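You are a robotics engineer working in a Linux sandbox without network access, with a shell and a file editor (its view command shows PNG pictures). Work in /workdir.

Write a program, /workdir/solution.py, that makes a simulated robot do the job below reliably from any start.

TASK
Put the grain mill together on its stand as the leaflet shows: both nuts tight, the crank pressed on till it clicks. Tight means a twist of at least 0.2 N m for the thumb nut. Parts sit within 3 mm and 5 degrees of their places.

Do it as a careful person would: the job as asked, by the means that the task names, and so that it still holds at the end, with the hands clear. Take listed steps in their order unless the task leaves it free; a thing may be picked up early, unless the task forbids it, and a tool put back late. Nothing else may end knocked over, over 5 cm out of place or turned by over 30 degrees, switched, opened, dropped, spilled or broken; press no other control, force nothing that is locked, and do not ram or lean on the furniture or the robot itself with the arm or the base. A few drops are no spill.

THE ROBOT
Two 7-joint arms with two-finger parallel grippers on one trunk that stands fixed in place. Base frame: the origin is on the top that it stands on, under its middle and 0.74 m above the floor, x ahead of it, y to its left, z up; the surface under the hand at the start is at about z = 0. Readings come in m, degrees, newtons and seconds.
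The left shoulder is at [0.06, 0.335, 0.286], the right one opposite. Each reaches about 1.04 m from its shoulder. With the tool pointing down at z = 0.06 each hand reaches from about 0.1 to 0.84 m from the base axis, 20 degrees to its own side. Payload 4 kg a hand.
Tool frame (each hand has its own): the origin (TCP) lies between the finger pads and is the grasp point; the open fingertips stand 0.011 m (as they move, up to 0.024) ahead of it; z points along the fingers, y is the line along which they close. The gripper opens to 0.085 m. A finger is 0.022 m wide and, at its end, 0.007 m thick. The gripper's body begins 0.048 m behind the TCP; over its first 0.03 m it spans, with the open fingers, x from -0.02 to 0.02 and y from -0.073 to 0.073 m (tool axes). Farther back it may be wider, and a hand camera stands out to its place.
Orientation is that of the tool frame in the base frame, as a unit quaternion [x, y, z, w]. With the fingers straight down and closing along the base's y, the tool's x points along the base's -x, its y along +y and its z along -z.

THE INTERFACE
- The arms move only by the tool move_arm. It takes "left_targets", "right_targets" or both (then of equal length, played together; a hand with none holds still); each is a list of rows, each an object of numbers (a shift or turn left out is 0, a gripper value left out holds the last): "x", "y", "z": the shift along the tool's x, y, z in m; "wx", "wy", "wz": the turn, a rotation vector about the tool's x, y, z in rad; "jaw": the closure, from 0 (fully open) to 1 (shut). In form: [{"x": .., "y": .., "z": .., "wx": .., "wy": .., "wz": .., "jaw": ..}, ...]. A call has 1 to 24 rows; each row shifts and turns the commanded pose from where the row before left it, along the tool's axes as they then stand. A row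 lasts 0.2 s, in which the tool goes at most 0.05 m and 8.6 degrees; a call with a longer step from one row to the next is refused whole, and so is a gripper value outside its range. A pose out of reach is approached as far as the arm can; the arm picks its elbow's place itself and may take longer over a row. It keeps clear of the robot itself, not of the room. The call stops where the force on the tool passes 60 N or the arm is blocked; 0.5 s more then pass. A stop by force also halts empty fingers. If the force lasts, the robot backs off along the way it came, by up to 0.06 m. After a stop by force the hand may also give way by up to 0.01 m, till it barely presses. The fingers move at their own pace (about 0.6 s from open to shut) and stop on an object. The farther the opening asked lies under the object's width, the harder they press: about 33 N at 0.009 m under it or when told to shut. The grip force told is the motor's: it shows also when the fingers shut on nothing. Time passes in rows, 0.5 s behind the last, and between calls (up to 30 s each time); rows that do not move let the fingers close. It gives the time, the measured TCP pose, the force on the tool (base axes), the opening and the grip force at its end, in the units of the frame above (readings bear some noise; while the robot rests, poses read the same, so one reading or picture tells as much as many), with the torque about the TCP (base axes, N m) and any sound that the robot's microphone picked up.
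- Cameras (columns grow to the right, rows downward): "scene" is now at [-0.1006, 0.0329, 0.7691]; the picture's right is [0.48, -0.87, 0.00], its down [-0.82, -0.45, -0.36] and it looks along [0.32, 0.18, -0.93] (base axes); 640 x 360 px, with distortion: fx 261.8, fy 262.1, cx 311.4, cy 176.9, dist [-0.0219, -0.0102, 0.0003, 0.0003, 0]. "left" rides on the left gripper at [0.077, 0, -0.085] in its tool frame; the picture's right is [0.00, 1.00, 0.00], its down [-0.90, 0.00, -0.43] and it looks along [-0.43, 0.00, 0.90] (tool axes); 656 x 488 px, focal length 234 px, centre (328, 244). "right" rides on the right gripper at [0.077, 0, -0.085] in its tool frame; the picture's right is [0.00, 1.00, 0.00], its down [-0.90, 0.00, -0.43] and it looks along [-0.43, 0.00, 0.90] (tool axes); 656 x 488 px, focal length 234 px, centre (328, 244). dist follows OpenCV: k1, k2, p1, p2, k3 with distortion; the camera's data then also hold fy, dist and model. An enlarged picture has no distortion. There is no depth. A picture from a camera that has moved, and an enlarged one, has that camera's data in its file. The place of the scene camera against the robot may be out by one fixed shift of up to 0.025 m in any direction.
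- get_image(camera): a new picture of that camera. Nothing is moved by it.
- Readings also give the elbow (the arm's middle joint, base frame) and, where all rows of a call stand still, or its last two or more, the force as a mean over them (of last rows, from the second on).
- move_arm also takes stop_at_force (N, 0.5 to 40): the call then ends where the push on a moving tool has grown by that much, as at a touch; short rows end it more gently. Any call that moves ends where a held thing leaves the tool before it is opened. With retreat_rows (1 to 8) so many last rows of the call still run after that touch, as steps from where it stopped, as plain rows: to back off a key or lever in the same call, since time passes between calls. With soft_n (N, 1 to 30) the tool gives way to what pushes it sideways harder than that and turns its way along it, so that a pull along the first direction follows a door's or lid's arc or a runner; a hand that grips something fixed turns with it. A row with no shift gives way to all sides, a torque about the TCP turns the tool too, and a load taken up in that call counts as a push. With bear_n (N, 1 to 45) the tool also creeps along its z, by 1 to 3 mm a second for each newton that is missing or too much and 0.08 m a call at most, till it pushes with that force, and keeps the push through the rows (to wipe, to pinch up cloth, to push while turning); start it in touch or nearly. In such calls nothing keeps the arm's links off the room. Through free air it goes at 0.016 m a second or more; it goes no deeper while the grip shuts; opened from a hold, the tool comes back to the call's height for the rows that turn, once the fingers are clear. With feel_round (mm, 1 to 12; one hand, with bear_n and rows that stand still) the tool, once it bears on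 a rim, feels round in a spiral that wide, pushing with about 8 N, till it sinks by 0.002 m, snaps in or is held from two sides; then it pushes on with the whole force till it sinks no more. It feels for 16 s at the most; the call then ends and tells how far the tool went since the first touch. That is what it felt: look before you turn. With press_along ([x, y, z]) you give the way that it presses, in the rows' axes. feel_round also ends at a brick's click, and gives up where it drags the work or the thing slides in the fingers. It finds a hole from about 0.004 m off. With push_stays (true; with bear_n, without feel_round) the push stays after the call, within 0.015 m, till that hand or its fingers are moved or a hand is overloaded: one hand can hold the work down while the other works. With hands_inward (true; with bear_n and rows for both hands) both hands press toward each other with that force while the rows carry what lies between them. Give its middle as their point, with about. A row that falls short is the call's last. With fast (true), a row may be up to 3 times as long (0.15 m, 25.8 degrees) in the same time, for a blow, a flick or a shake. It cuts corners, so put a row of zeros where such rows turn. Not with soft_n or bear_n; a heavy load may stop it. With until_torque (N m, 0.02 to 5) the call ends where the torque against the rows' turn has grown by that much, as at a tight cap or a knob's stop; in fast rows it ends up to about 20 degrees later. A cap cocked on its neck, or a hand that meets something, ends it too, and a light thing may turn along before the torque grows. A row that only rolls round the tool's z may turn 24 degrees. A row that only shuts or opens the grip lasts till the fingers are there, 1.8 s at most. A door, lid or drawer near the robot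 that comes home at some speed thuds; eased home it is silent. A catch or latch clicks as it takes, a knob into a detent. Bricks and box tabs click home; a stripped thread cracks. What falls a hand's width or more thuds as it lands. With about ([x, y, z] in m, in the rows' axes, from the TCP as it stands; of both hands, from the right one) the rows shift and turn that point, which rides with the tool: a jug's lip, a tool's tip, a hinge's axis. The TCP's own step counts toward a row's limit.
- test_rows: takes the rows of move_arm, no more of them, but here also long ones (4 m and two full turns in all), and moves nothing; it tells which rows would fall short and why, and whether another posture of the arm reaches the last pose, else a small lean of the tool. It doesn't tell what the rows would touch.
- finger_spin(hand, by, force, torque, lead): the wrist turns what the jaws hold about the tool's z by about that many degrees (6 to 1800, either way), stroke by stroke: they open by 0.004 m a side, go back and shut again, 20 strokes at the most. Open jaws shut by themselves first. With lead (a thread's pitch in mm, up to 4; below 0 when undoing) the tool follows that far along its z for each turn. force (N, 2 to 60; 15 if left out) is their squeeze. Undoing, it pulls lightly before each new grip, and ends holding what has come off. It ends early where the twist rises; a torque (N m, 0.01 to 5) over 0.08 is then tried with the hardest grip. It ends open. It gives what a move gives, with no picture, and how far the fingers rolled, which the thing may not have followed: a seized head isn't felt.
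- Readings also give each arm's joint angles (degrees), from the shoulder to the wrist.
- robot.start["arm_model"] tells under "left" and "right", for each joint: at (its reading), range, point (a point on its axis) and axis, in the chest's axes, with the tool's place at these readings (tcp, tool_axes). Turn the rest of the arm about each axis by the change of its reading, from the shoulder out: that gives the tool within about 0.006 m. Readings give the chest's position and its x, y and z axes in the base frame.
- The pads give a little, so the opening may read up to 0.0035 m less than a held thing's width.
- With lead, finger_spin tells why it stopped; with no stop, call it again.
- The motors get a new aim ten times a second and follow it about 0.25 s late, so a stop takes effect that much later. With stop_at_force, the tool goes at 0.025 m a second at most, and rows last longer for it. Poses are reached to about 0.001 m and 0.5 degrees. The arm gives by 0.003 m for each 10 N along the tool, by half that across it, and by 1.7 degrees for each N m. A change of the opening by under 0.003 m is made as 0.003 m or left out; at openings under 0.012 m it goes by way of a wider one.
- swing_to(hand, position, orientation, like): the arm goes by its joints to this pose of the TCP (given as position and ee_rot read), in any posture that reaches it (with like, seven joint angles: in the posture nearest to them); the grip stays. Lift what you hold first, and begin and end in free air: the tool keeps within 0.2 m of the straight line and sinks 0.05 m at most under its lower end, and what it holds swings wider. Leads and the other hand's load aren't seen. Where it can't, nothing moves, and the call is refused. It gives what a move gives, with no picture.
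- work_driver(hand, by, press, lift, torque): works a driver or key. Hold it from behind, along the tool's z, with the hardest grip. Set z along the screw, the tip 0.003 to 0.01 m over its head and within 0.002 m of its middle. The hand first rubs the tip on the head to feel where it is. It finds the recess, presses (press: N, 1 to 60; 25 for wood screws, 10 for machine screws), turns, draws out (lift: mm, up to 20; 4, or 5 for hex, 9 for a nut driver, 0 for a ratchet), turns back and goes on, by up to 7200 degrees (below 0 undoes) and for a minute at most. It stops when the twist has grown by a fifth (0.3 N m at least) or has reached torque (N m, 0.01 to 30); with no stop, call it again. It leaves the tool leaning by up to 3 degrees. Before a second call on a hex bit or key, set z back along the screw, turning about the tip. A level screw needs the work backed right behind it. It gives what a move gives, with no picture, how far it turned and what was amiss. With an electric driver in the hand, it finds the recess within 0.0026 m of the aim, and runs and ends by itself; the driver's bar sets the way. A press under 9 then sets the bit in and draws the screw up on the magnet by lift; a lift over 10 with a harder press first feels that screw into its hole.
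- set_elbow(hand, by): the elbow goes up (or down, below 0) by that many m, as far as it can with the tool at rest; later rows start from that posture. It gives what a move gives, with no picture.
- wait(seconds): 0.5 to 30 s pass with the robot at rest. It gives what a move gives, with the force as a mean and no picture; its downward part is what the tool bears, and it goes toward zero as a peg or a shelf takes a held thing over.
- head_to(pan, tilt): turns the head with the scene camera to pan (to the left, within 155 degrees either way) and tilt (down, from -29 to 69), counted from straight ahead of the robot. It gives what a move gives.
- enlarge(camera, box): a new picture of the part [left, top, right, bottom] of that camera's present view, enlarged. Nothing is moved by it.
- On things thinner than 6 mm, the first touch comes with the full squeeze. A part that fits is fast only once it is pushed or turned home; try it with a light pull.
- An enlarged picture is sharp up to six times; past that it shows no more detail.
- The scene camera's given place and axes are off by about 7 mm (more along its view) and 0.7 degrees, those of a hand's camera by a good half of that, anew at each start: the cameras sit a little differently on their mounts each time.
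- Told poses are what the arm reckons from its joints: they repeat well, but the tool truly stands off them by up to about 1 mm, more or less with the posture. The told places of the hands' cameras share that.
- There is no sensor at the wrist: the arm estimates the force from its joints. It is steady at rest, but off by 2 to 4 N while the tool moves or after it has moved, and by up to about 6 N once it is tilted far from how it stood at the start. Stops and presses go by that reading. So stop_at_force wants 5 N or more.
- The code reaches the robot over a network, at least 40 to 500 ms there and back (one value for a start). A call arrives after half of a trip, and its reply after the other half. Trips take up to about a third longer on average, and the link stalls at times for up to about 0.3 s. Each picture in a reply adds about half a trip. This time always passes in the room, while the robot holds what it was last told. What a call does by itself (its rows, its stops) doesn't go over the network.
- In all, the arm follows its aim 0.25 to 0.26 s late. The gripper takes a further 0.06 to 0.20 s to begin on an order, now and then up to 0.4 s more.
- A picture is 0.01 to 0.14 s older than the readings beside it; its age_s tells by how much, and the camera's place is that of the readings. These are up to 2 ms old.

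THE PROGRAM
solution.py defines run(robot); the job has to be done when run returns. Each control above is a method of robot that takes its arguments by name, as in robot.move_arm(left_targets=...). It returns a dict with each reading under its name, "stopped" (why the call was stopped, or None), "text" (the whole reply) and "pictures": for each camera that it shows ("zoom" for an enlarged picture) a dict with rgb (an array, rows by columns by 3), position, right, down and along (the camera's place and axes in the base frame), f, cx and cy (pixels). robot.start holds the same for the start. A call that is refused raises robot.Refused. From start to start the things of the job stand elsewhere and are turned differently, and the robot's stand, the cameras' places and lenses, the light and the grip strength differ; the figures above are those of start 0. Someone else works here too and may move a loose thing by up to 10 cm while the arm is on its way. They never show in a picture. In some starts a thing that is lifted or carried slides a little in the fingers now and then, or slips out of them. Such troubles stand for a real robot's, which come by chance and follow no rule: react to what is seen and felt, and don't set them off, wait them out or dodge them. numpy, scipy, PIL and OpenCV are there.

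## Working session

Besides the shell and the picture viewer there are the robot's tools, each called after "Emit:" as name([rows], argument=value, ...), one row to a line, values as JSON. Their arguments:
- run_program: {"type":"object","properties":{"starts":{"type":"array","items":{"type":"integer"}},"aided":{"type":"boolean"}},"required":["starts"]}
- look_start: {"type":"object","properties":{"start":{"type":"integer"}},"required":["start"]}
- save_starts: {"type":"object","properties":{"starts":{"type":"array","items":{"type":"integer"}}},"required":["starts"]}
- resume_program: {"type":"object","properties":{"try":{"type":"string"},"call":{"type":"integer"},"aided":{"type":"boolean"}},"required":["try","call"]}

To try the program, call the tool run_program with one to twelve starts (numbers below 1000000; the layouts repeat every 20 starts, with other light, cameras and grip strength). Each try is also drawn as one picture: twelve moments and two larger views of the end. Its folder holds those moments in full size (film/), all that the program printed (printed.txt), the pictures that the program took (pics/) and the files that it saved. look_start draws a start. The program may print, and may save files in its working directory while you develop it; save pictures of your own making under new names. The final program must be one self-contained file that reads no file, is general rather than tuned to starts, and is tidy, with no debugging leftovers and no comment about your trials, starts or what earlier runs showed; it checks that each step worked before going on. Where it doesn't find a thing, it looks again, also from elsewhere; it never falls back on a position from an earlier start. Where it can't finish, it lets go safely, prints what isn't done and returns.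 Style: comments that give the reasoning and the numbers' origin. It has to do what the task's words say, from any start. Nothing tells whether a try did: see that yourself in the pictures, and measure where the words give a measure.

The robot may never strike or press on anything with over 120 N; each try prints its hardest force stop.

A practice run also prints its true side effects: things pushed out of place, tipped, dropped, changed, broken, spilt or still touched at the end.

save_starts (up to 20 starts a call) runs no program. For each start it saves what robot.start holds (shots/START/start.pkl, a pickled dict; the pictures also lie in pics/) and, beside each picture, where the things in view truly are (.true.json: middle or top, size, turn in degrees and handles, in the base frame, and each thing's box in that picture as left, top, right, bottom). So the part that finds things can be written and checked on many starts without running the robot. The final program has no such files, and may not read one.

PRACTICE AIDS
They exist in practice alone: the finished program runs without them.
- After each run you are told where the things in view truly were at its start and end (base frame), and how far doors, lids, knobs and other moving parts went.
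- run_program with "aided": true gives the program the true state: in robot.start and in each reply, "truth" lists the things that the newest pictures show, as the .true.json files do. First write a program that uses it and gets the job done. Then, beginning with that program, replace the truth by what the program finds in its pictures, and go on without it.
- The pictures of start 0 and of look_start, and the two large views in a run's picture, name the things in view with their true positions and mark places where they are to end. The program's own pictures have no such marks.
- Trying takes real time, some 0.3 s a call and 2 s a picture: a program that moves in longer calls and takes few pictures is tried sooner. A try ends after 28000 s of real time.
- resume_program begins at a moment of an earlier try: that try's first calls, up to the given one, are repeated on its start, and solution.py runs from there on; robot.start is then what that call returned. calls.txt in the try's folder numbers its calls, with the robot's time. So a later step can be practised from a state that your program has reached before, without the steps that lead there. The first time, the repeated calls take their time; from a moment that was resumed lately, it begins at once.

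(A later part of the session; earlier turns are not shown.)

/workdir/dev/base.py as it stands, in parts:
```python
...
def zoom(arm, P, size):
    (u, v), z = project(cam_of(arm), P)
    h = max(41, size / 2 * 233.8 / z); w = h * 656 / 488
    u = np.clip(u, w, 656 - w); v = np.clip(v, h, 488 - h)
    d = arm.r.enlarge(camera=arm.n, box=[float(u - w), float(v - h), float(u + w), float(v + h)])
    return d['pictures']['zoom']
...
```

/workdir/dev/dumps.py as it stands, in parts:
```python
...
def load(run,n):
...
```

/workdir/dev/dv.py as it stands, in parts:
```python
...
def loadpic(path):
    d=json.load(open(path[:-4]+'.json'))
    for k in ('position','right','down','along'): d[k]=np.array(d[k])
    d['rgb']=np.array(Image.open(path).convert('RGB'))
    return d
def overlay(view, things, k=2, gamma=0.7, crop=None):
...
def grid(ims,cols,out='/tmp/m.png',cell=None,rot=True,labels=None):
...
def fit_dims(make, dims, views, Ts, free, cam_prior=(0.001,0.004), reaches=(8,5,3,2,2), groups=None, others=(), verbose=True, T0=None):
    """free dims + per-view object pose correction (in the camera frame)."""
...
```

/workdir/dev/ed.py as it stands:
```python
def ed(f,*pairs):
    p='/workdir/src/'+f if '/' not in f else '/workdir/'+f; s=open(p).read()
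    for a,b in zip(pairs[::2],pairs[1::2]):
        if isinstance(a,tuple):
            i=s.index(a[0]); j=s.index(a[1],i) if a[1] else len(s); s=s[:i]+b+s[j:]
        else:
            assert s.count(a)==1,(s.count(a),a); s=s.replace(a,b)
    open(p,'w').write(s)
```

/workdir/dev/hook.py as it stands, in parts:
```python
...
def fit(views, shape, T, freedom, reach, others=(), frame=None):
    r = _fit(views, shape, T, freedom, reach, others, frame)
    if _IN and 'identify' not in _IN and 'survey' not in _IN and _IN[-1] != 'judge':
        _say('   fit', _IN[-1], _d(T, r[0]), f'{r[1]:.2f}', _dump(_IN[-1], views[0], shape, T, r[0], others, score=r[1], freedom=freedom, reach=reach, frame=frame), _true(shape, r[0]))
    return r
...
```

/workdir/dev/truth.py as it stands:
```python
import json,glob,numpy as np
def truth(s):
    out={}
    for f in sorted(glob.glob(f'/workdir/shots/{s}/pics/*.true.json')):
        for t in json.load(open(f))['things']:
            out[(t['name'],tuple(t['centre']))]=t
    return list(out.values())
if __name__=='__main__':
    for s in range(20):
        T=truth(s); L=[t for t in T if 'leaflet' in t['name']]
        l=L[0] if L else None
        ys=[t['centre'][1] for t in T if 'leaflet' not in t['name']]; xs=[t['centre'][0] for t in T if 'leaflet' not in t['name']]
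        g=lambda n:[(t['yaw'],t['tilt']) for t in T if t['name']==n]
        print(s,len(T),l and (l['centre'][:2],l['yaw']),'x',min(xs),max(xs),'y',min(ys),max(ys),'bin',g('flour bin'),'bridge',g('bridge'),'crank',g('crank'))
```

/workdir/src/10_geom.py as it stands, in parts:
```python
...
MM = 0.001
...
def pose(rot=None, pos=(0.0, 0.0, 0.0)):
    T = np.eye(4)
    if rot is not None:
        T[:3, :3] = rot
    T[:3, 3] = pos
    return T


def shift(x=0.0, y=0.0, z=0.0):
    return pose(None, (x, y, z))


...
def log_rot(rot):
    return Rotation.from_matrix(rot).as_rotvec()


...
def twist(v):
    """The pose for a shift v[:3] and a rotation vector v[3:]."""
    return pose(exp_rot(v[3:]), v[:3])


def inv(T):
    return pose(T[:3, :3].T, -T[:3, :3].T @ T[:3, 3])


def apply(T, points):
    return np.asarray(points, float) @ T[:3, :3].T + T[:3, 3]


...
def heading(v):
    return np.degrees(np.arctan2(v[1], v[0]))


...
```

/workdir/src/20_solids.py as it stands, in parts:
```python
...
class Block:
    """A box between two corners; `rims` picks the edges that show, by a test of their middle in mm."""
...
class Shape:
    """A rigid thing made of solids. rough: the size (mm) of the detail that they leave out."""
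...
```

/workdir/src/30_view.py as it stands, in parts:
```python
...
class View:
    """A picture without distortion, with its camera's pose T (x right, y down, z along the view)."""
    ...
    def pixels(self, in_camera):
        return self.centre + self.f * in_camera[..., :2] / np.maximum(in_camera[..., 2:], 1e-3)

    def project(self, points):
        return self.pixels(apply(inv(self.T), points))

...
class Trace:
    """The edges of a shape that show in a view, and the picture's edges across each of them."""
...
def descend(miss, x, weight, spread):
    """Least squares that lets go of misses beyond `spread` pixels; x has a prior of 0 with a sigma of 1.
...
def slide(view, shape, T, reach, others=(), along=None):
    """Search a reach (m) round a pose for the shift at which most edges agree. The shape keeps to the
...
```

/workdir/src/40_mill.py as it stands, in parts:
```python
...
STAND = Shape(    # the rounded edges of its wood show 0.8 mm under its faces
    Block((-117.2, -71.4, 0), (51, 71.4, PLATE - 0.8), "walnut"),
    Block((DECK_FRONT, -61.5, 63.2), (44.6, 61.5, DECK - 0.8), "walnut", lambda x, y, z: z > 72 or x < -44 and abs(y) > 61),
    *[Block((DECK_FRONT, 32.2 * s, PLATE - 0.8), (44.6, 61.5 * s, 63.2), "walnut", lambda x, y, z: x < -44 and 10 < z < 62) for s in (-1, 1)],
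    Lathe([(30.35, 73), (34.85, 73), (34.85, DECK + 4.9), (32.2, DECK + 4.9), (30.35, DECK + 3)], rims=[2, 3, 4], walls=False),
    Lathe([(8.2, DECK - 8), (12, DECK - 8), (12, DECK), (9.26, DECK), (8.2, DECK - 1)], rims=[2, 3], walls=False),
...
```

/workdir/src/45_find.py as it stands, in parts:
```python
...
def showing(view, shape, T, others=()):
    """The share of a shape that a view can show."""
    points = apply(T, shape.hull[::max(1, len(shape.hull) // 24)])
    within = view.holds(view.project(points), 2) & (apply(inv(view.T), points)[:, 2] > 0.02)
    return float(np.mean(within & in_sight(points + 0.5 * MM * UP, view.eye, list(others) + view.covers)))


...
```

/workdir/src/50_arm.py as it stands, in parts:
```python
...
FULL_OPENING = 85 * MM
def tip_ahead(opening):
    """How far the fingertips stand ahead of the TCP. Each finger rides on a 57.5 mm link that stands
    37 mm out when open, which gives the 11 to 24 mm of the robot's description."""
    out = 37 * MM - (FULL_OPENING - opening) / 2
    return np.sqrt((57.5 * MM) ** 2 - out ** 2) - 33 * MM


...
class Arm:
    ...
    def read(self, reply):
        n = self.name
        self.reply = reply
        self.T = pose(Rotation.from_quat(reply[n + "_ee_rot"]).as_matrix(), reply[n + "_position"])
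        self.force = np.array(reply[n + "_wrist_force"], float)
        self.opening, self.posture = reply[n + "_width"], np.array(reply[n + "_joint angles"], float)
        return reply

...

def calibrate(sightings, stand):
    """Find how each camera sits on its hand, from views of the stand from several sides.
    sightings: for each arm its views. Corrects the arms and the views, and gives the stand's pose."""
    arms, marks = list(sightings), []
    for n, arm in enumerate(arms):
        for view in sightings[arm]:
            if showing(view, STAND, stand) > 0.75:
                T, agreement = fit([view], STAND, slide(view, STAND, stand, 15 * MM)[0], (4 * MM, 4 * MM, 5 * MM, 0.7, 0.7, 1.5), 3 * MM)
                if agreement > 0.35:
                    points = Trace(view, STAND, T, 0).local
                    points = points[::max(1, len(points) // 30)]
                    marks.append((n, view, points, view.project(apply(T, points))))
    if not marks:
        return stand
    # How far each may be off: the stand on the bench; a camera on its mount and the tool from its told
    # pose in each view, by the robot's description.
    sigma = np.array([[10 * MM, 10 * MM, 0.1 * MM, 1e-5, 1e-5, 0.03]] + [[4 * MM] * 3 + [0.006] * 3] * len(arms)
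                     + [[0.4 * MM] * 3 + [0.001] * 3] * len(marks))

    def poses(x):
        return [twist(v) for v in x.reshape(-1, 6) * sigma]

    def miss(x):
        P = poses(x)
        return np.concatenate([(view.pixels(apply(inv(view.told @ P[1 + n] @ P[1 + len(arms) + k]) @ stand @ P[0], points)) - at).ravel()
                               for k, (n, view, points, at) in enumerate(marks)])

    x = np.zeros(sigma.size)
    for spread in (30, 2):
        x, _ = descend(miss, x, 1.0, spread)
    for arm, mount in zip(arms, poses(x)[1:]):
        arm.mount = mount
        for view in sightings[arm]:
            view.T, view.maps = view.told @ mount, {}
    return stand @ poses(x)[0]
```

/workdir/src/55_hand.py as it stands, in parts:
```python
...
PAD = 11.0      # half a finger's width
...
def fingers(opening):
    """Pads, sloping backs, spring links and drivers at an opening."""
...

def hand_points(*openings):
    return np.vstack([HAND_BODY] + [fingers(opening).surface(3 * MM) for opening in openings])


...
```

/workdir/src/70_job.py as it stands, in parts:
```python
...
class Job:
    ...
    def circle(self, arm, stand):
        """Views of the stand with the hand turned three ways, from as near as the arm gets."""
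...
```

```bash
cd /workdir && export OMP_NUM_THREADS=1 && sed -n 60,90p dev/dv.py; cat > /tmp/a.py <<'E'
exec(open('/workdir/dev/dumps.py').read().split("if __name__")[0])
ims=[]
for run,n,crop in (('016_start2',73,None),('016_start2',29,None),('016_start2',49,None),('016_start2',19,None)):
    d=load(f'/workdir/runs/{run}/v{n:03d}.pkl',None); v=d['view']; im=(255*(v.rgb/255.)**0.6).astype(np.uint8)
    w=d['opening']/2; t=tip_ahead(d['opening'])
    sh=Shape(*[Block((-11,s*w/MM,t/MM-30),(11,s*(w/MM+7),t/MM)) for s in (1,)])
    for a,b in sh.solids[0].lines:
        for p in v.project(apply(d['tool'],np.linspace(a,b,14))): cv2.circle(im,tuple(np.round(p*4).astype(int)),5,(255,0,255),-1,cv2.LINE_AA,2)
    ims.append(im)
grid(ims,2,cell=(560,420),rot=False)
E
python3 /tmp/a.py
```

```text
        for it in range(6):
            H=np.zeros((len(x),len(x)));g=np.zeros(len(x)); allr=[]
            for i,(v,T,(tr,o,w,D)) in enumerate(zip(views,Ts,data)):
                def res(y):
                    loc=tr.local+np.tensordot(y[:nf],D,1)
                    return ((v.project(apply(T@twist(y[nf:]),loc))-tr.at)*tr.normal).sum(1)-o
                idx=np.r_[np.arange(nf),nf+6*groups[i]+np.arange(6)]
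                y=x[idx]; r=res(y)
                J=np.column_stack([(res(y+1e-6*e)-r)/1e-6 for e in np.eye(len(y))])
                c=max(reach/3,0.6); ww=w/(1+(r/c)**2)**2/ (0.5**2*6)
                H[np.ix_(idx,idx)]+=J.T@(J*ww[:,None]); g[idx]+=J.T@(ww*r)
                cur=inv(T0[i])@T@twist(y[nf:]); e=np.r_[cur[:3,3],log_rot(cur[:3,:3])]
                pw=1/np.repeat(cam_prior,3)**2 if len(cam_prior)==2 else 1/np.array(cam_prior)**2
                H[idx[nf:],idx[nf:]]+=pw; g[idx[nf:]]+=pw*e
                allr.append(r[w>0.4])
            H[np.arange(nf),np.arange(nf)]+=1/2.0**2; g[:nf]+=x[:nf]/2.0**2
            x-=np.linalg.solve(H,g)
        for k,d in zip(free,x[:nf]): dims[k]+=d
        Ts=[T@twist(x[nf+6*groups[i]:nf+6*groups[i]+6]) for i,T in enumerate(Ts)]
    sd=np.sqrt(np.diag(np.linalg.inv(H)))[:nf]
    if verbose:
        print(', '.join(f'{k}={dims[k]:.2f}(±{s:.2f})' for k,s in zip(free,sd)))
        print('med res',[round(float(np.median(abs(r))),2) for r in allr])
    return dims,Ts
```

View /tmp/m.png

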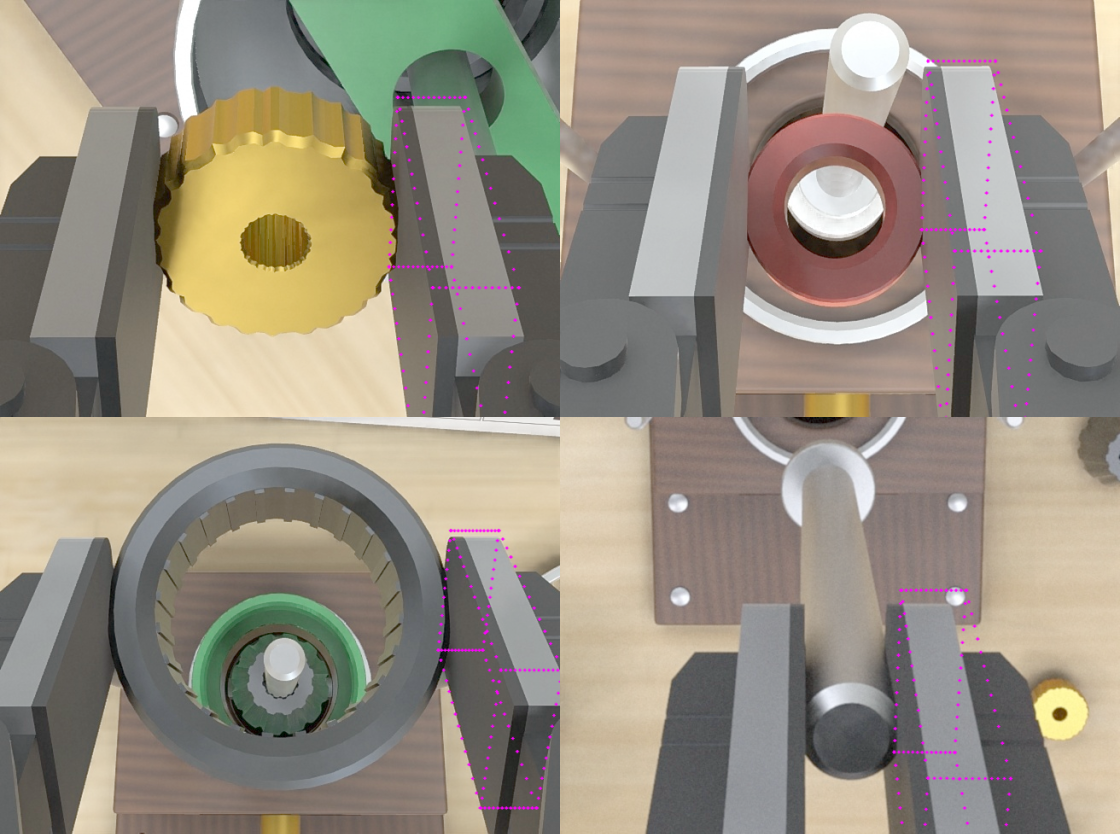

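```bash
cd /workdir && export OMP_NUM_THREADS=1 && cat > dev/m_finger.py <<'E'
exec(open('/workdir/dev/dv.py').read())
V=[];Ts=[];W=[]
for s in range(20):
    st=pickle.load(open(f'shots/{s}/start.pkl','rb'))
    for h in ('left','right'):
        V.append(View(st['pictures'][h])); Ts.append(pose(Rotation.from_quat(st[h+'_ee_rot']).as_matrix(),st[h+'_position'])); W.append(st[h+'_width'])
print(np.mean(W),np.std(W))
def f(w=42.5,p=2,th=7,t=11,L=37.5,x=11):
    return Shape(*[b for s in (-1,1) for b in (Block((-x,s*w,t-L),(x,s*(w+th),t),None,lambda X,Y,Z:(X>x-1 or abs(Y)<w+.5) and (Z>t-L+1 or X>x-1)),
        Block((0,s*w,t-L),(x+.01,s*(w+p),t),None,lambda X,Y,Z:X>x-1 and abs(Y)>w+p-.1 and t-L+1<Z<t-1))])
import inspect
dims={k:v.default for k,v in inspect.signature(f).parameters.items()}
dims,T2=fit_dims(f,dims,V,Ts,['w','p','th','t','L'],cam_prior=(0.004,0.006),reaches=(16,12,8,5,3,2,2,1.5,1.5))
D=np.array([np.r_[(inv(a)@b)[:3,3]/MM,np.degrees(log_rot((inv(a)@b)[:3,:3]))] for a,b in zip(Ts,T2)])
print(D.mean(0),D.std(0),np.median(D,0)); print(D[:8].round(1))
grid([overlay(V[i],[(f(**dims),T2[i])],k=3,gamma=0.6)[3*200:3*420,3*170:3*330] for i in (0,3,6,9)],4,cell=(330,440),rot=False)
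E
python3 dev/m_finger.py
```

```text
0.08519499999999999 0.0001023474474522952
w=40.00(±0.10), p=0.01(±0.02), th=4.81(±0.03), t=5.28(±0.64), L=36.53(±0.13)
med res [0.1, 0.1, 0.07, 0.09, 0.29, 0.09, 0.16, 0.15, 0.15, 0.09, 0.24, 0.24, 0.17, 0.17, 0.16, 0.21, 0.25, 0.08, 0.05, 0.09, 0.06, 0.07, 0.11, 0.13, 0.1, 0.08, 0.17, 0.13, 0.11, 0.11, 0.2, 0.22, 0.11, 0.13, 0.07, 0.16, 0.13, 0.08, 0.18, 0.12]
[ 5.6782  0.3139  0.003  -0.0269 -0.0699 -0.002 ] [2.0641 1.0666 3.1689 0.149  0.0593 0.0633] [ 5.8146  0.1685 -0.0968 -0.0233 -0.0664 -0.0133]
[[ 3.5  1.8 -0.4 -0.1 -0.  -0. ]
 [ 5.5 -0.2  1.3 -0.  -0.  -0. ]
 [ 2.9  0.8 -0.  -0.1 -0.1 -0. ]
 [ 6.  -0.6  0.8 -0.1 -0.1  0.2]
 [ 7.5 -0.3 -1.5 -0.1 -0.  -0. ]
 [ 7.9  0.2 -0.5 -0.1  0.  -0. ]
 [ 5.7  1.1 -2.  -0.  -0.  -0. ]
 [ 6.8  0.1 -0.6  0.2 -0.1 -0. ]]
```

View /tmp/m.png

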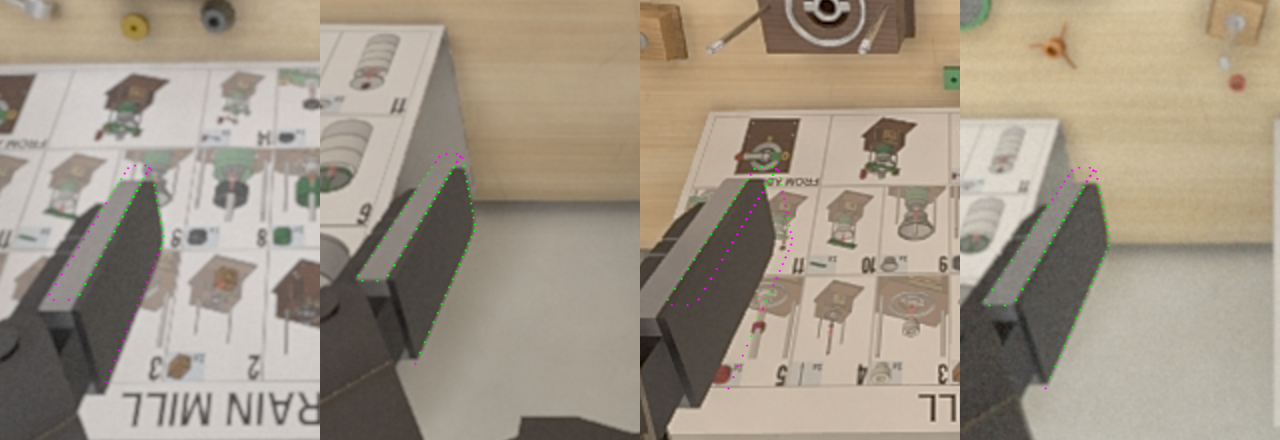

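```bash
cd /workdir && export OMP_NUM_THREADS=1 && python3 - <<'E'
import sys; sys.path.insert(0,'dev')
from ed import ed
ed('dev/m_finger.py',"dims,T2=fit_dims(f,dims,V,Ts,['w','p','th','t','L'],cam_prior=(0.004,0.006),reaches=(16,12,8,5,3,2,2,1.5,1.5))",
'''T1=Ts
for rnd in range(2):
    sh=f(**dims); T1=[]
    for v,T in zip(V,Ts):
        a=v.T[:3,2]; T1.append(max((slide(v,sh,shift(*a*d*MM)@T,9*MM,along=a) for d in range(-12,13,1)),key=lambda r:r[1])[0]); v.maps={}
    dims,T2=fit_dims(f,dims,V,T1,['w','p','th','t','L'],cam_prior=(0.004,0.006),reaches=(3,2,2,1.5,1.5),T0=Ts)''')
E
python3 dev/m_finger.py
```

```text
0.08519499999999999 0.0001023474474522952
w=42.83(±0.15), p=1.23(±0.05), th=6.53(±0.07), t=10.72(±0.68), L=37.44(±0.12)
med res [0.18, 0.12, 0.08, 0.14, 0.31, 0.11, 0.1, 0.31, 0.48, 0.28, 0.14, 0.15, 0.15, 0.14, 0.12, 0.13, 0.2, 0.08, 0.16, 0.14, 0.14, 0.1, 0.27, 0.15, 0.09, 0.09, 0.17, 0.24, 0.1, 0.14, 0.36, 0.18, 0.11, 0.12, 0.19, 0.16, 0.25, 0.24, 0.15, 0.48]
w=39.80(±0.07), p=0.01(±0.02), th=4.78(±0.03), t=4.38(±0.62), L=36.34(±0.10)
med res [0.13, 0.09, 0.07, 0.08, 0.19, 0.08, 0.09, 0.18, 0.16, 0.1, 0.07, 0.12, 0.11, 0.12, 0.08, 0.09, 0.16, 0.07, 0.17, 0.09, 0.06, 0.06, 0.13, 0.12, 0.1, 0.07, 0.16, 0.12, 0.06, 0.11, 0.16, 0.16, 0.09, 0.13, 0.15, 0.15, 0.14, 0.16, 0.17, 0.13]
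[ 5.8832  0.3327  0.0015 -0.0301 -0.0773 -0.0054] [2.7353 2.4677 4.3614 0.1948 0.074  0.0859] [ 5.2449  0.2107  0.2161 -0.0405 -0.0769 -0.023 ]
[[ 7.3  4.  -5.3 -0.2 -0.1  0. ]
 [ 5.8 -0.2  1.8 -0.1  0.  -0. ]
 [ 3.3  0.8  0.4 -0.1 -0.1 -0. ]
 [ 6.3 -0.5  1.3 -0.1 -0.1  0.2]
 [ 5.6  6.3  0.  -0.4 -0.1 -0.1]
 [ 8.2  0.2 -0.1 -0.1  0.  -0. ]
 [12.4  1.2 -9.1 -0.1 -0.1  0. ]
 [ 7.1  0.1 -0.2  0.2 -0.1 -0. ]]
```

View /tmp/m.png

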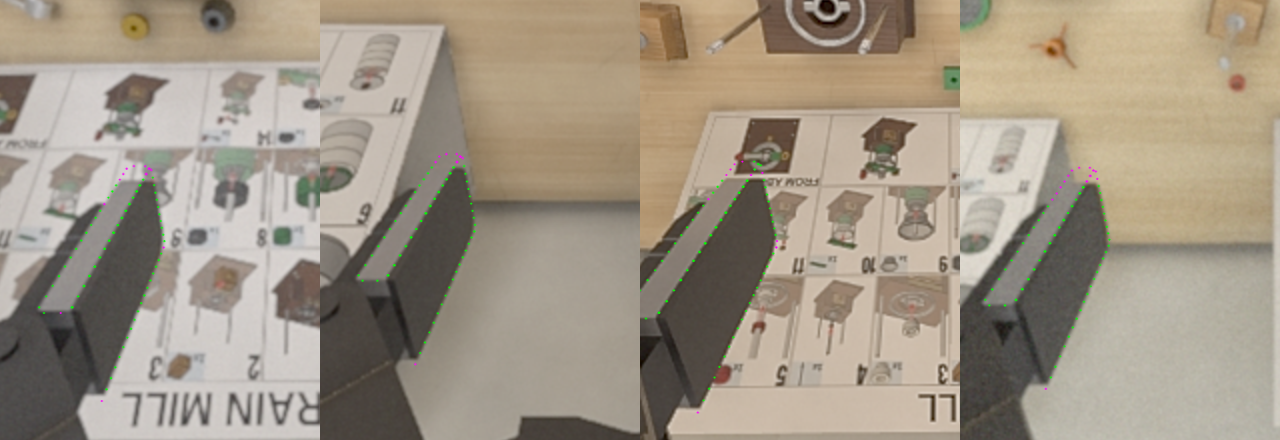

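```bash
cd /workdir && export OMP_NUM_THREADS=1 && python3 - <<'E'
import sys; sys.path.insert(0,'dev')
from ed import ed
ed('dev/m_finger.py',("def f(w=","import inspect"),'''def f(w=42.6,p=2,th=7,t=11,L=37.5,x=11,t2=0):
    return Shape(*[b for s in (-1,1) for b in (Block((-x,s*(w+p),t-L),(x,s*(w+th),t),None,lambda X,Y,Z:X>x-1),
        Block((-x,s*w,t-L),(x,s*(w+p),t+t2),None,lambda X,Y,Z:abs(Y)<w+.1 and (X<-x+1 and t-L+1<Z or Z>t-1)))])
''',"['w','p','th','t','L']","['w','p','th','t','L','t2']")
E
python3 dev/m_finger.py
```

```text
0.08519499999999999 0.0001023474474522952
w=42.47(±0.26), p=1.09(±0.10), th=6.32(±0.14), t=6.91(±0.92), L=33.83(±0.32), t2=3.53(±0.24)
med res [0.16, 0.1, 0.07, 0.13, 0.24, 0.09, 0.08, 0.24, 0.33, 0.23, 0.09, 0.14, 0.12, 0.1, 0.07, 0.11, 0.14, 0.07, 0.17, 0.12, 0.09, 0.08, 0.24, 0.12, 0.07, 0.08, 0.16, 0.18, 0.07, 0.12, 0.26, 0.2, 0.1, 0.12, 0.2, 0.14, 0.2, 0.21, 0.15, 0.32]
w=42.37(±0.26), p=1.06(±0.10), th=6.27(±0.14), t=6.27(±0.91), L=33.45(±0.30), t2=3.87(±0.20)
med res [0.16, 0.09, 0.07, 0.14, 0.24, 0.07, 0.08, 0.21, 0.31, 0.21, 0.1, 0.18, 0.12, 0.09, 0.07, 0.09, 0.12, 0.06, 0.18, 0.11, 0.09, 0.08, 0.21, 0.11, 0.07, 0.08, 0.15, 0.15, 0.06, 0.1, 0.24, 0.17, 0.08, 0.13, 0.19, 0.15, 0.19, 0.21, 0.14, 0.32]
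[ 0.4746  0.3604 -0.0004 -0.0269 -0.0257  0.0032] [2.9324 2.6562 4.6454 0.16   0.0559 0.0942] [-0.2392  0.2498  0.1571 -0.0379 -0.0362 -0.0057]
[[ 2.1  4.4 -5.7 -0.2 -0.   0.2]
 [ 0.3 -0.2  1.9 -0.   0.  -0. ]
 [-2.3  1.   0.4 -0.1 -0.   0. ]
 [ 0.9 -0.6  1.3 -0.1 -0.1  0.2]
 [ 0.4  6.8 -0.2 -0.2 -0.   0.1]
 [ 3.   0.2 -0.1 -0.1  0.  -0. ]
 [ 7.5  1.1 -9.9 -0.1 -0.   0. ]
 [ 1.9  0.1 -0.2  0.2 -0.1 -0. ]]
```

View /tmp/m.png

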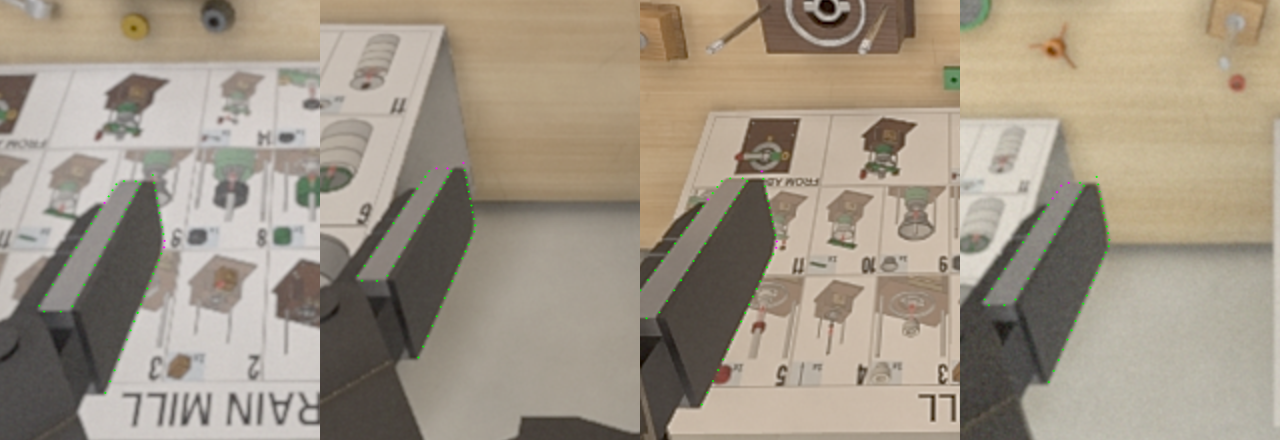

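```bash
cd /workdir && export OMP_NUM_THREADS=1 && ls runs/016_start3/pics | head -30 | tr '\n' ' '; cat runs/016_start3/pics/$(ls runs/016_start3/pics | grep zoom.json | head -1) | tr -d ' \n' | cut -c1-600; echo; python3 - <<'E'
import sys; sys.path.insert(0,'dev')
from ed import ed
ed('50_arm.py',('def calibrate(',None),'''def calibrate(sightings, stand):
    """Find how each camera sits on its hand, from its own fingers and from the stand seen from several
    sides. sightings: for each arm its views, the one of its fingers first. Corrects the arms and the
    views, and gives the stand's pose."""
    def marks(view, shape, T):
        points = Trace(view, shape, T, 0).local
        points = points[::max(1, len(points) // 30)]
        return view, points, view.project(apply(T, points))

    arms, on_hand, on_stand = list(sightings), [], []
    for n, arm in enumerate(arms):
        view = sightings[arm][0]
        (shape, tool), along = view.covers.pop(), view.T[:3, 2]
        tips = fingertips(arm.opening)
        T = max((slide(view, tips, shift(*along * depth * MM) @ tool, 10 * MM, along=along) for depth in range(-14, 15)), key=lambda r: r[1])[0]
        on_hand.append((tool, *marks(view, tips, fit([view], tips, T, (2 * MM, 2 * MM, 2 * MM, 0.5, 0.5, 0.5), MM)[0])))
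        for view in sightings[arm][1:]:
            if showing(view, STAND, stand) > 0.75:
                T, agreement = fit([view], STAND, slide(view, STAND, stand, 15 * MM)[0], (4 * MM, 4 * MM, 5 * MM, 0.7, 0.7, 1.5), 3 * MM)
                if agreement > 0.35:
                    on_stand.append((n, *marks(view, STAND, T)))
    # How far each may be off: the stand on the bench; a camera on its mount and the tool from its told
    # pose in each view, by the robot's description.
    sigma = np.array([[10 * MM, 10 * MM, 0.1 * MM, 1e-5, 1e-5, 0.03]] + [[4 * MM] * 3 + [0.006] * 3] * len(arms)
                     + [[0.5 * MM] * 3 + [0.001] * 3] * len(on_stand))

    def poses(x):
        return [twist(v) for v in x.reshape(-1, 6) * sigma]

    def miss(x):
        P = poses(x)
        seen = [(view, P[1 + n], tool, points, at) for n, (tool, view, points, at) in enumerate(on_hand)]
        seen += [(view, P[1 + n] @ P[1 + len(arms) + k], stand @ P[0], points, at) for k, (n, view, points, at) in enumerate(on_stand)]
        return np.concatenate([(view.pixels(apply(inv(view.told @ off) @ T, points)) - at).ravel() for view, off, T, points, at in seen])

    x = np.zeros(sigma.size)
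    for spread in (30, 2):
        x, _ = descend(miss, x, 1.0, spread)
    for arm, mount in zip(arms, poses(x)[1:]):
        arm.mount = mount
        for view in sightings[arm]:
            view.T, view.maps = view.told @ mount, {}
    return stand @ poses(x)[0]


''')
ed('55_hand.py','def hand_points(','''def fingertips(opening):
    """The edges of the fingertips that their own camera sees well: round the light strip on each
    one's side, and the outline of its pad."""
    w, t = opening / 2 / MM, tip_ahead(opening) / MM
    return Shape(*[solid for s in (-1, 1) for solid in (
        Block((-PAD, s * (w + 1.07), t - 37.5), (PAD, s * (w + 6.3), t - 3.9), rims=lambda x, y, z: x > 10),
        Block((-PAD, s * w, t - 37.5), (PAD, s * (w + 1.07), t), rims=lambda x, y, z: abs(y) < w + 0.1 and (x < -10 or z > t - 1)))])


def hand_points(''')
E
cat > dev/recal.py <<'E'
exec(open('/workdir/dev/dv.py').read())
class R: pass
def recal(run):
    s=int(run.split('start')[1]); r=R(); r.start=pickle.load(open(f'/workdir/shots/{s}/start.pkl','rb'))
    arms=[Arm(r,'left'),Arm(r,'right')]; S={}
    for a in arms:
        v=View(r.start['pictures'][a.name]); v.covers=[(fingers(a.opening),a.T)]; S[a]=[v]
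    P=sorted(glob.glob(f'/workdir/runs/{run}/pics/*zoom.png'))[:18]
    for i,p in enumerate(P):
        a=arms[0 if i<6 or i>=15 else 1]; v=View(loadpic(p)); v.covers=[(fingers(FULL_OPENING),v.told@inv(a.told_camera))]; S[a].append(v)
    stand=calibrate(S,shift(0.38,0.15 if s==2 else 0.05,0)); return arms,stand
if __name__=='__main__':
  for run in sys.argv[1:]:
    arms,stand=recal(run); pickle.dump([a.mount for a in arms],open(f'/tmp/mount{run.split("start")[1]}.pkl','wb'))
    print(run,(stand[:3,3]/MM).round(1),round(heading(stand[:,0]),2),[np.r_[a.mount[:3,3]/MM,np.degrees(log_rot(a.mount[:3,:3]))].round(1) for a in arms])
E
time python3 dev/recal.py 016_start{2,3,4,5,6} 014_start{0,1}
```

```text
000_left.json 000_left.png 000_right.json 000_right.png 000_scene.json 000_scene.png 006_zoom.json 006_zoom.png 010_zoom.json 010_zoom.png 014_zoom.json 014_zoom.png 018_zoom.json 018_zoom.png 022_zoom.json 022_zoom.png 025_zoom.json 025_zoom.png 030_zoom.json 030_zoom.png 034_zoom.json 034_zoom.png 038_zoom.json 038_zoom.png 042_zoom.json 042_zoom.png 046_zoom.json 046_zoom.png 049_zoom.json 049_zoom.png {"position":[0.4029,0.1111,0.4435],"right":[0.0013,1.0,0.002],"down":[0.9026,-0.0019,0.4305],"along":[0.4305,0.0013,-0.9026],"f":467.6,"cx":328.0,"cy":448.0,"age_s":0.044}

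016_start2 [380.4 150.8   0.1] 0.06 [array([-5.5, -0.6,  0.6, -0.2, -0.6, -0. ]), array([ 0.2,  1.9,  1.6, -0.1, -0.2,  0. ])]
016_start3 [379.5  51.1   0. ] -0.16 [array([-1.2,  2. , 12. ,  0. , -0. , -0.3]), array([-1. ,  1.2,  0.9,  0. ,  0.4,  0. ])]
016_start4 [379.4  50.3   0.1] 0.05 [array([-0.5,  4.4, -4.9,  0.4,  0.1,  0. ]), array([ 0.1, -2.1,  2.2,  0.2,  0.2,  0.1])]
016_start5 [379.8  50.4   0.1] 0.11 [array([-3.2, -2.3,  1.2,  0.2,  0. ,  0.3]), array([ 5.3, -0.4,  6.7,  0.2,  0.3,  0.6])]
016_start6 [381.   49.7   0.1] -0.08 [array([ 1.1,  2.4,  8.4,  0.3, -0.2, -0.1]), array([ 2.5, -1.4, -6.9,  0.3,  0.1, -0.3])]
014_start0 [380.7  50.1   0.2] -0.05 [array([-4.6, -1. ,  6.5, -0. , -0. , -0.3]), array([ 0.1,  0.2, -1.4, -0.2,  0. , -0. ])]
014_start1 [380.2  50.    0.2] -0.08 [array([-0.3, -2.4, -1.4,  0. , -0.3,  0. ]), array([ 0. ,  1. , -0.9,  0.1,  0.2, -0.3])]
real	0m12.864s
user	0m9.371s
sys	0m1.053s
```

```bash
cd /workdir && export OMP_NUM_THREADS=1 && cat > dev/dd.py <<'E'
exec(open('/workdir/dev/dumps.py').read().split("if __name__")[0])
from truth import truth
NM={'BIN':'flour bin','BUSH':'bush','SPINDLE':'spindle','SPACER':'spacer','CONE':'cone burr','HOUSING':'burr housing','RING_BURR':'ring burr','HOPPER':'hopper','BRIDGE':'bridge','SETTING_RING':'setting ring','NUT':'thumb nut','CRANK':'crank'}
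def dumps(runs,tags,names=None):
    for run in runs:
        s=int(run.split('start')[1]); new=pickle.load(open(f'/tmp/mount{s}.pkl','rb')); st=pickle.load(open(f'/workdir/shots/{s}/start.pkl','rb'))
        old=pickle.loads(__import__('zlib').decompress(open(f'/workdir/runs/{run}/state58.bin','rb').read()))['arms']; last=None
        for f in sorted(glob.glob(f'/workdir/runs/{run}/v*.pkl')):
            d=pickle.load(open(f,'rb'))
            if d['tag'] not in tags or names and d['shape'] not in names: continue
            if last is not None and np.allclose(last,d['camT']): continue
            last=d['camT']; d=load(f,None); v=d['view']
            k=int(np.argmin([np.abs(inv(v.told)@v.T-o[0]).max() for o in old])); d['oldT']=v.T; v.T=v.told@new[k]; d['id']=f'{s}{"LR"[k]}{f[-7:-4]}'; d['start']=s
            yield d
RUNS=['016_start2','016_start3','016_start4','016_start5','016_start6','014_start0','014_start1']
E
cat > /tmp/a.py <<'E'
exec(open('/workdir/dev/dd.py').read())
out={}
for d in dumps(RUNS,('gauge',),('BUSH','SPACER','HOUSING','RING_BURR')):
    v=d['view']; r=[]
    for cam in (d['oldT'],v.T):
        v.T=cam; T,a=fit([v],d['shape'],d['T'],(3*MM,3*MM,3*MM,0,0,0),3*MM); r.append((inv(d['tool'])@T)[1,3]/MM)
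    out.setdefault(d['id'][:2],[]).append(r)
for k,r in out.items(): print(k,len(r),np.mean(r,0).round(2),np.std(r,0).round(2))
E
python3 /tmp/a.py
```

```text
Traceback (most recent call last):
  File "/tmp/a.py", line 1, in <module>
    exec(open('/workdir/dev/dd.py').read())
    ~~~~^^^^^^^^^^^^^^^^^^^^^^^^^^^^^^^^^^^
  File "<string>", line 2, in <module>
ModuleNotFoundError: No module named 'truth'
```

```bash
cd /workdir && export OMP_NUM_THREADS=1 && sed -i '2i sys.path.insert(0,"/workdir/dev")' dev/dd.py && python3 /tmp/a.py
```

```text
2R 8 [0.29 0.7 ] [0.11 0.11]
3R 8 [0.6  0.33] [0.14 0.15]
3L 2 [ 0.02 -1.12] [0.   0.01]
5L 2 [-1.04 -1.69] [0.07 0.06]
5R 6 [0.25 0.46] [0.13 0.13]
6L 2 [-1.32 -1.87] [0.01 0.01]
6R 4 [0.37 0.85] [0.22 0.22]
0L 2 [-0.06  0.5 ] [0.07 0.04]
0R 4 [-0.18 -0.19] [0.14 0.14]
1L 2 [-0.01  0.68] [0.08 0.07]
1R 2 [-0.13  0.18] [0.08 0.08]
```

```bash
cd /workdir && export OMP_NUM_THREADS=1 && cat > /tmp/a.py <<'E'
exec(open('/workdir/dev/dd.py').read())
ims=[];L=[]
for d in dumps(['016_start6','016_start5'],('gauge','judge'),('BUSH',)):
    if d['id'] in ('6L009','6L010','5L010'):
        v=d['view']; im=(255*(v.rgb/255.)**0.6).astype(np.uint8); v.covers=[]
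        for p in Trace(v,fingertips(d['opening']),d['tool'],0).at: cv2.circle(im,tuple(np.round(p*4).astype(int)),6,(255,0,255),-1,cv2.LINE_AA,2)
        ims.append(im); L.append(d['id']+' %.1f'%(d['opening']/MM))
grid(ims,3,cell=(440,330),rot=False,labels=L)
E
python3 /tmp/a.py
```

```text
(no output)
```

View /tmp/m.png

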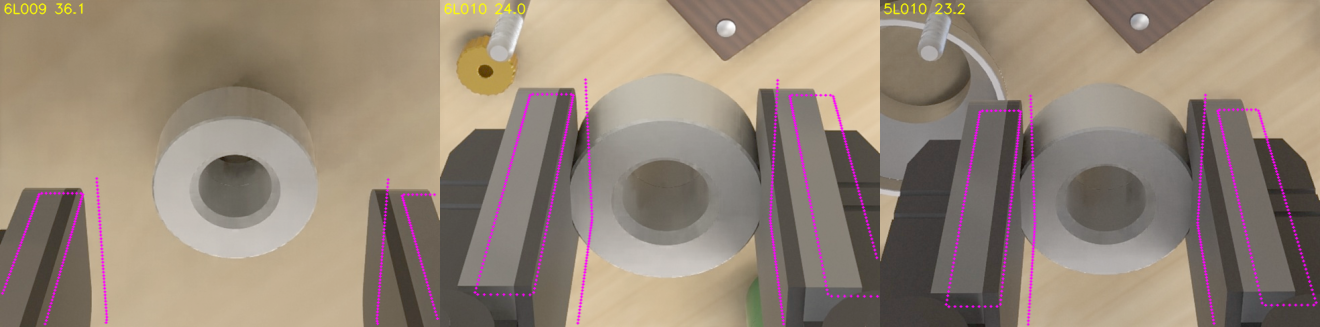

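```bash
cd /workdir && export OMP_NUM_THREADS=1 && cat > /tmp/a.py <<'E'
exec(open('/workdir/dev/dd.py').read())
out={}
for d in dumps(RUNS,('gauge','judge')):
    v=d['view']; v.covers=[]; tips=fingertips(d['opening'])
    if len(Trace(v,tips,d['tool'],0).at)<60: continue
    a=v.T[:3,2]; T=slide(v,tips,d['tool'],3*MM,along=a)[0]; T,ag=fit([v],tips,T,(MM,MM,0.3*MM,0,0,0),0.5*MM); e=(inv(d['tool'])@T)[:3,3]/MM
    if ag>0.3: out.setdefault(d['id'][:2],[]).append(f"{d['tag'][0]}{d['opening']/MM:.0f}:{e[0]:.1f},{e[1]:.1f}")
for k,r in out.items(): print(k,' '.join(r[:14]))
E
python3 /tmp/a.py
```

```text
2R j72:0.1,0.4 g60:-0.6,-0.1 g60:-0.7,0.2 j36:0.3,0.5 g24:-1.8,0.6 g24:-2.1,0.5 j31:0.2,0.5 j31:0.3,0.4 g20:-1.7,0.8 g20:-1.4,0.7 j46:0.3,0.5 j46:0.2,0.8 g34:0.2,0.7 g34:0.2,0.5
2L j22:-0.4,-1.6 g10:-1.6,-1.6 g10:-1.5,-1.4 j15:0.7,0.1 j15:1.5,0.1 g2:0.6,-1.2 g2:0.6,-1.0 j38:1.3,-1.2 g26:-0.7,-1.2 g26:-0.6,-1.2 j38:0.6,-1.7 j37:1.3,-1.9 j38:1.6,-1.5 j37:1.0,-1.5
3R j72:0.8,0.1 g60:0.2,0.1 g60:0.0,0.3 j36:0.6,0.5 g23:0.3,0.4 g23:0.2,0.5 j22:0.7,0.4 g10:-0.9,0.4 g10:-0.7,0.2 j32:1.5,-0.2 j32:1.5,-0.3 g20:0.0,0.2 g20:-0.3,0.2 j46:0.7,-0.3
3L j15:0.2,-2.0 g4:-2.8,-0.5 g4:-2.6,-0.6 j38:-1.5,-0.2 g26:-1.5,-0.1 g26:-1.4,-0.2 j35:-1.3,-0.1 g24:-2.8,-1.2
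4R j72:0.2,-0.1 g60:0.2,-0.3 g60:0.3,-0.2
5R j73:-0.2,0.1 g60:-1.4,0.5 g60:-1.3,0.4 j32:0.6,0.4 j32:0.2,0.5 j32:1.1,-0.1 j32:0.6,0.0 g20:-2.7,0.5 g20:-2.4,0.2 j46:0.3,-0.1 j46:0.6,0.0 g32:-0.3,0.6 g32:-0.3,0.3 j71:-0.2,0.1
5L j36:2.1,-1.0 g23:0.4,-1.8 g23:0.5,-1.7 j22:0.9,-1.7 g10:0.6,-1.9 g10:-0.0,-1.6 j38:1.9,-0.0 j38:2.4,-0.0 g26:0.6,-1.9 g26:0.5,-1.6
6R j72:-0.4,0.5 g60:-0.5,0.8 g60:-0.8,1.0 j22:0.1,0.9 g10:-0.4,0.7 g10:-1.3,0.5 j31:1.1,0.4 j31:0.6,0.7 g20:-0.2,0.7 g20:-0.6,0.7 j46:0.6,-0.0 j46:0.6,0.4 g34:-0.3,0.6 g34:-0.3,0.5
6L j36:0.7,-1.8 g24:-0.2,-2.0 g24:-0.6,-1.9
0R j72:-0.8,-0.1 g60:-1.2,-0.4 g60:-1.1,-0.3 j22:-0.6,-0.3 g10:-0.6,-0.4 g10:-1.5,-0.5 j32:-0.3,-0.2 j32:-0.3,-0.1 g20:-2.5,-0.2 g20:-2.7,0.0 j72:-0.3,-0.7 g60:-0.8,-0.4 g60:-1.0,-0.2 j62:-0.3,0.2
0L j36:1.1,-0.3 g23:0.4,0.7 g23:1.3,0.4 j46:0.3,-0.5 j46:0.3,-0.0 g34:-1.1,0.0 g34:-1.1,0.3
1R j72:-0.3,-0.1 g60:-0.8,0.3 g60:-0.8,0.5 j22:-0.7,0.1 g10:-1.4,-0.4 g10:-1.4,0.2 j32:0.5,0.8 j32:0.3,0.5 g20:-1.5,0.3 g20:-1.8,0.2 j46:-0.6,0.3 j46:-0.2,0.6 g34:-1.0,0.2 g34:-1.0,0.4
1L j36:1.6,0.3 g24:-0.2,0.8 g24:-0.3,0.7
```

```bash
cd /workdir && export OMP_NUM_THREADS=1 && cat > /tmp/a.py <<'E'
exec(open('/workdir/dev/dd.py').read())
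ims=[]
for s,h in ((6,'left'),(5,'left'),(2,'left'),(6,'right')):
    st=pickle.load(open(f'shots/{s}/start.pkl','rb')); M=pickle.load(open(f'/tmp/mount{s}.pkl','rb'))[h=='right']
    v=View(st['pictures'][h],M); T=pose(Rotation.from_quat(st[h+'_ee_rot']).as_matrix(),st[h+'_position']); tips=fingertips(st[h+'_width'])
    P,a=fit([v],tips,T,(MM,MM,MM,0,0,0),1*MM); print(s,h,(inv(T)@P)[:3,3]/MM,a,v.f,v.centre,(inv(T)@v.told)[:3,3])
    ims.append(overlay(v,[(tips,T)],k=2,gamma=0.6)[2*220:2*400,2*170:2*490])
grid(ims,2,rot=False)
E
python3 /tmp/a.py
```

```text
6 left [-0.0607 -0.0021  0.0615] 0.925790118973297 233.8 [327.5 243.5] [ 0.0759  0.0007 -0.0836]
5 left [-0.0461  0.0126  0.0468] 0.8825236978373571 233.8 [327.5 243.5] [ 0.0757  0.0007 -0.0838]
2 left [0.0569 0.0301 0.034 ] 0.8813887732489959 233.8 [327.5 243.5] [ 0.0767  0.0008 -0.0836]
6 right [0.0636 0.0018 0.0102] 0.9184238935222826 233.8 [327.5 243.5] [ 0.0768 -0.0003 -0.0849]
```

View /tmp/m.png

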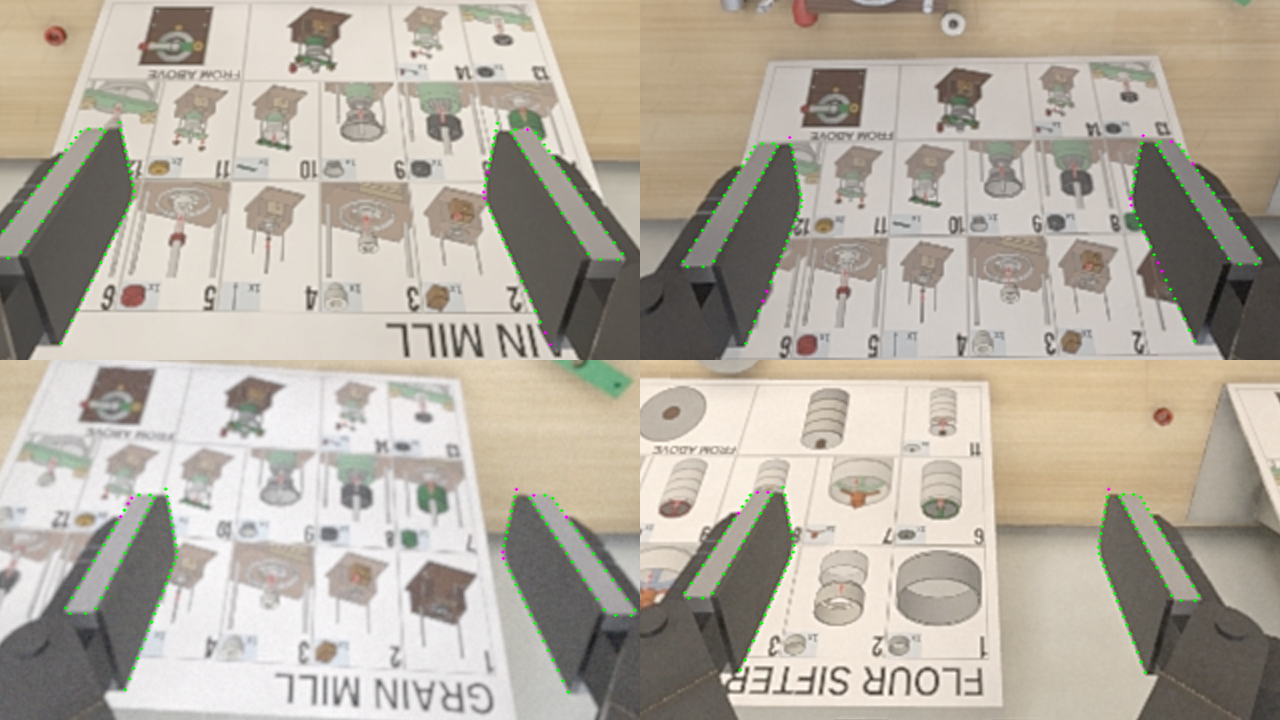

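```bash
cd /workdir && export OMP_NUM_THREADS=1 && cat > /tmp/a.py <<'E'
exec(open('/workdir/dev/dd.py').read())
np.set_printoptions(precision=2)
f=lambda C:np.r_[C[:3,3]/MM,np.degrees(log_rot(C[:3,:3]))]
for s in (6,2,5):
  st=pickle.load(open(f'shots/{s}/start.pkl','rb'))
  for h in ('left','right'): print(s,h,f(inv(pose(Rotation.from_quat(st[h+'_ee_rot']).as_matrix(),st[h+'_position']))@View(st['pictures'][h]).told))
  n=0
  for d in dumps([f'016_start{s}'],('judge','sight_stand')):
    n+=1
    if n%3==0 and n<24: print('  ',d['id'],f(inv(d['tool'])@d['view'].told),d['tool'][:3,3].round(2))
E
python3 /tmp/a.py
```

```text
6 left [ 75.93   0.73 -83.55 -20.07 -19.97  88.35]
6 right [ 76.8   -0.3  -84.9  -20.01 -20.1   88.32]
   6R007 [ 76.62   0.47 -85.01 -20.03 -19.94  88.36] [0.25 0.05 0.07]
   6L014 [ 76.59  -1.06 -83.95 -19.97 -20.02  88.3 ] [0.38 0.05 0.12]
   6R023 [ 76.53   0.16 -84.74 -20.01 -19.98  88.36] [0.38 0.05 0.23]
   6R030 [ 77.2    0.3  -85.26 -19.88 -19.92  88.25] [0.35 0.06 0.24]
   6R038 [ 77.24   0.04 -84.64 -20.01 -19.98  88.29] [0.34 0.05 0.24]
   6R046 [ 76.74   0.18 -85.02 -19.94 -19.96  88.36] [0.36 0.05 0.13]
   6R049 [ 76.79  -0.06 -85.28 -19.92 -20.02  88.39] [ 0.46 -0.11  0.3 ]
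2 left [ 76.7    0.8  -83.6  -20.04 -19.97  88.44]
2 right [ 76.83  -0.5  -84.75 -20.03 -19.96  88.5 ]
   2R007 [ 76.67  -0.37 -84.95 -20.03 -19.96  88.43] [0.26 0.15 0.07]
   2R014 [ 76.48  -0.08 -84.68 -20.04 -19.91  88.46] [0.38 0.15 0.12]
   2L023 [ 77.04  -0.72 -83.98 -19.96 -19.97  88.41] [0.37 0.15 0.23]
   2R030 [ 77.26   0.37 -84.81 -19.93 -20.03  88.49] [0.35 0.15 0.24]
   2R038 [ 77.26   0.15 -84.81 -19.95 -20.07  88.43] [0.34 0.15 0.24]
   2R046 [ 77.2    0.46 -84.6  -19.99 -20.03  88.45] [0.36 0.15 0.13]
   2R053 [ 77.26   0.14 -84.82 -20.05 -19.94  88.49] [0.37 0.15 0.16]
5 left [ 75.7    0.65 -83.8  -19.98 -19.92  88.37]
5 right [ 77.17  -0.45 -85.15 -20.02 -19.96  88.34]
   5R007 [ 76.43   0.19 -85.06 -19.92 -20.01  88.3 ] [0.25 0.05 0.07]
   5L014 [ 77.69  -1.05 -83.6  -20.09 -20.    88.34] [0.38 0.05 0.12]
   5L023 [ 77.05  -1.04 -83.59 -19.97 -20.04  88.24] [0.37 0.05 0.23]
   5R026 [ 77.44  -0.24 -84.75 -19.94 -20.07  88.23] [0.14 0.11 0.29]
   5R034 [ 77.36  -0.23 -84.54 -19.88 -20.05  88.28] [ 0.28 -0.12  0.29]
   5R042 [ 76.84   0.01 -84.96 -19.97 -20.05  88.35] [0.3  0.34 0.3 ]
   5R049 [ 77.45   0.4  -84.73 -19.99 -20.16  88.27] [0.19 0.03 0.3 ]
```

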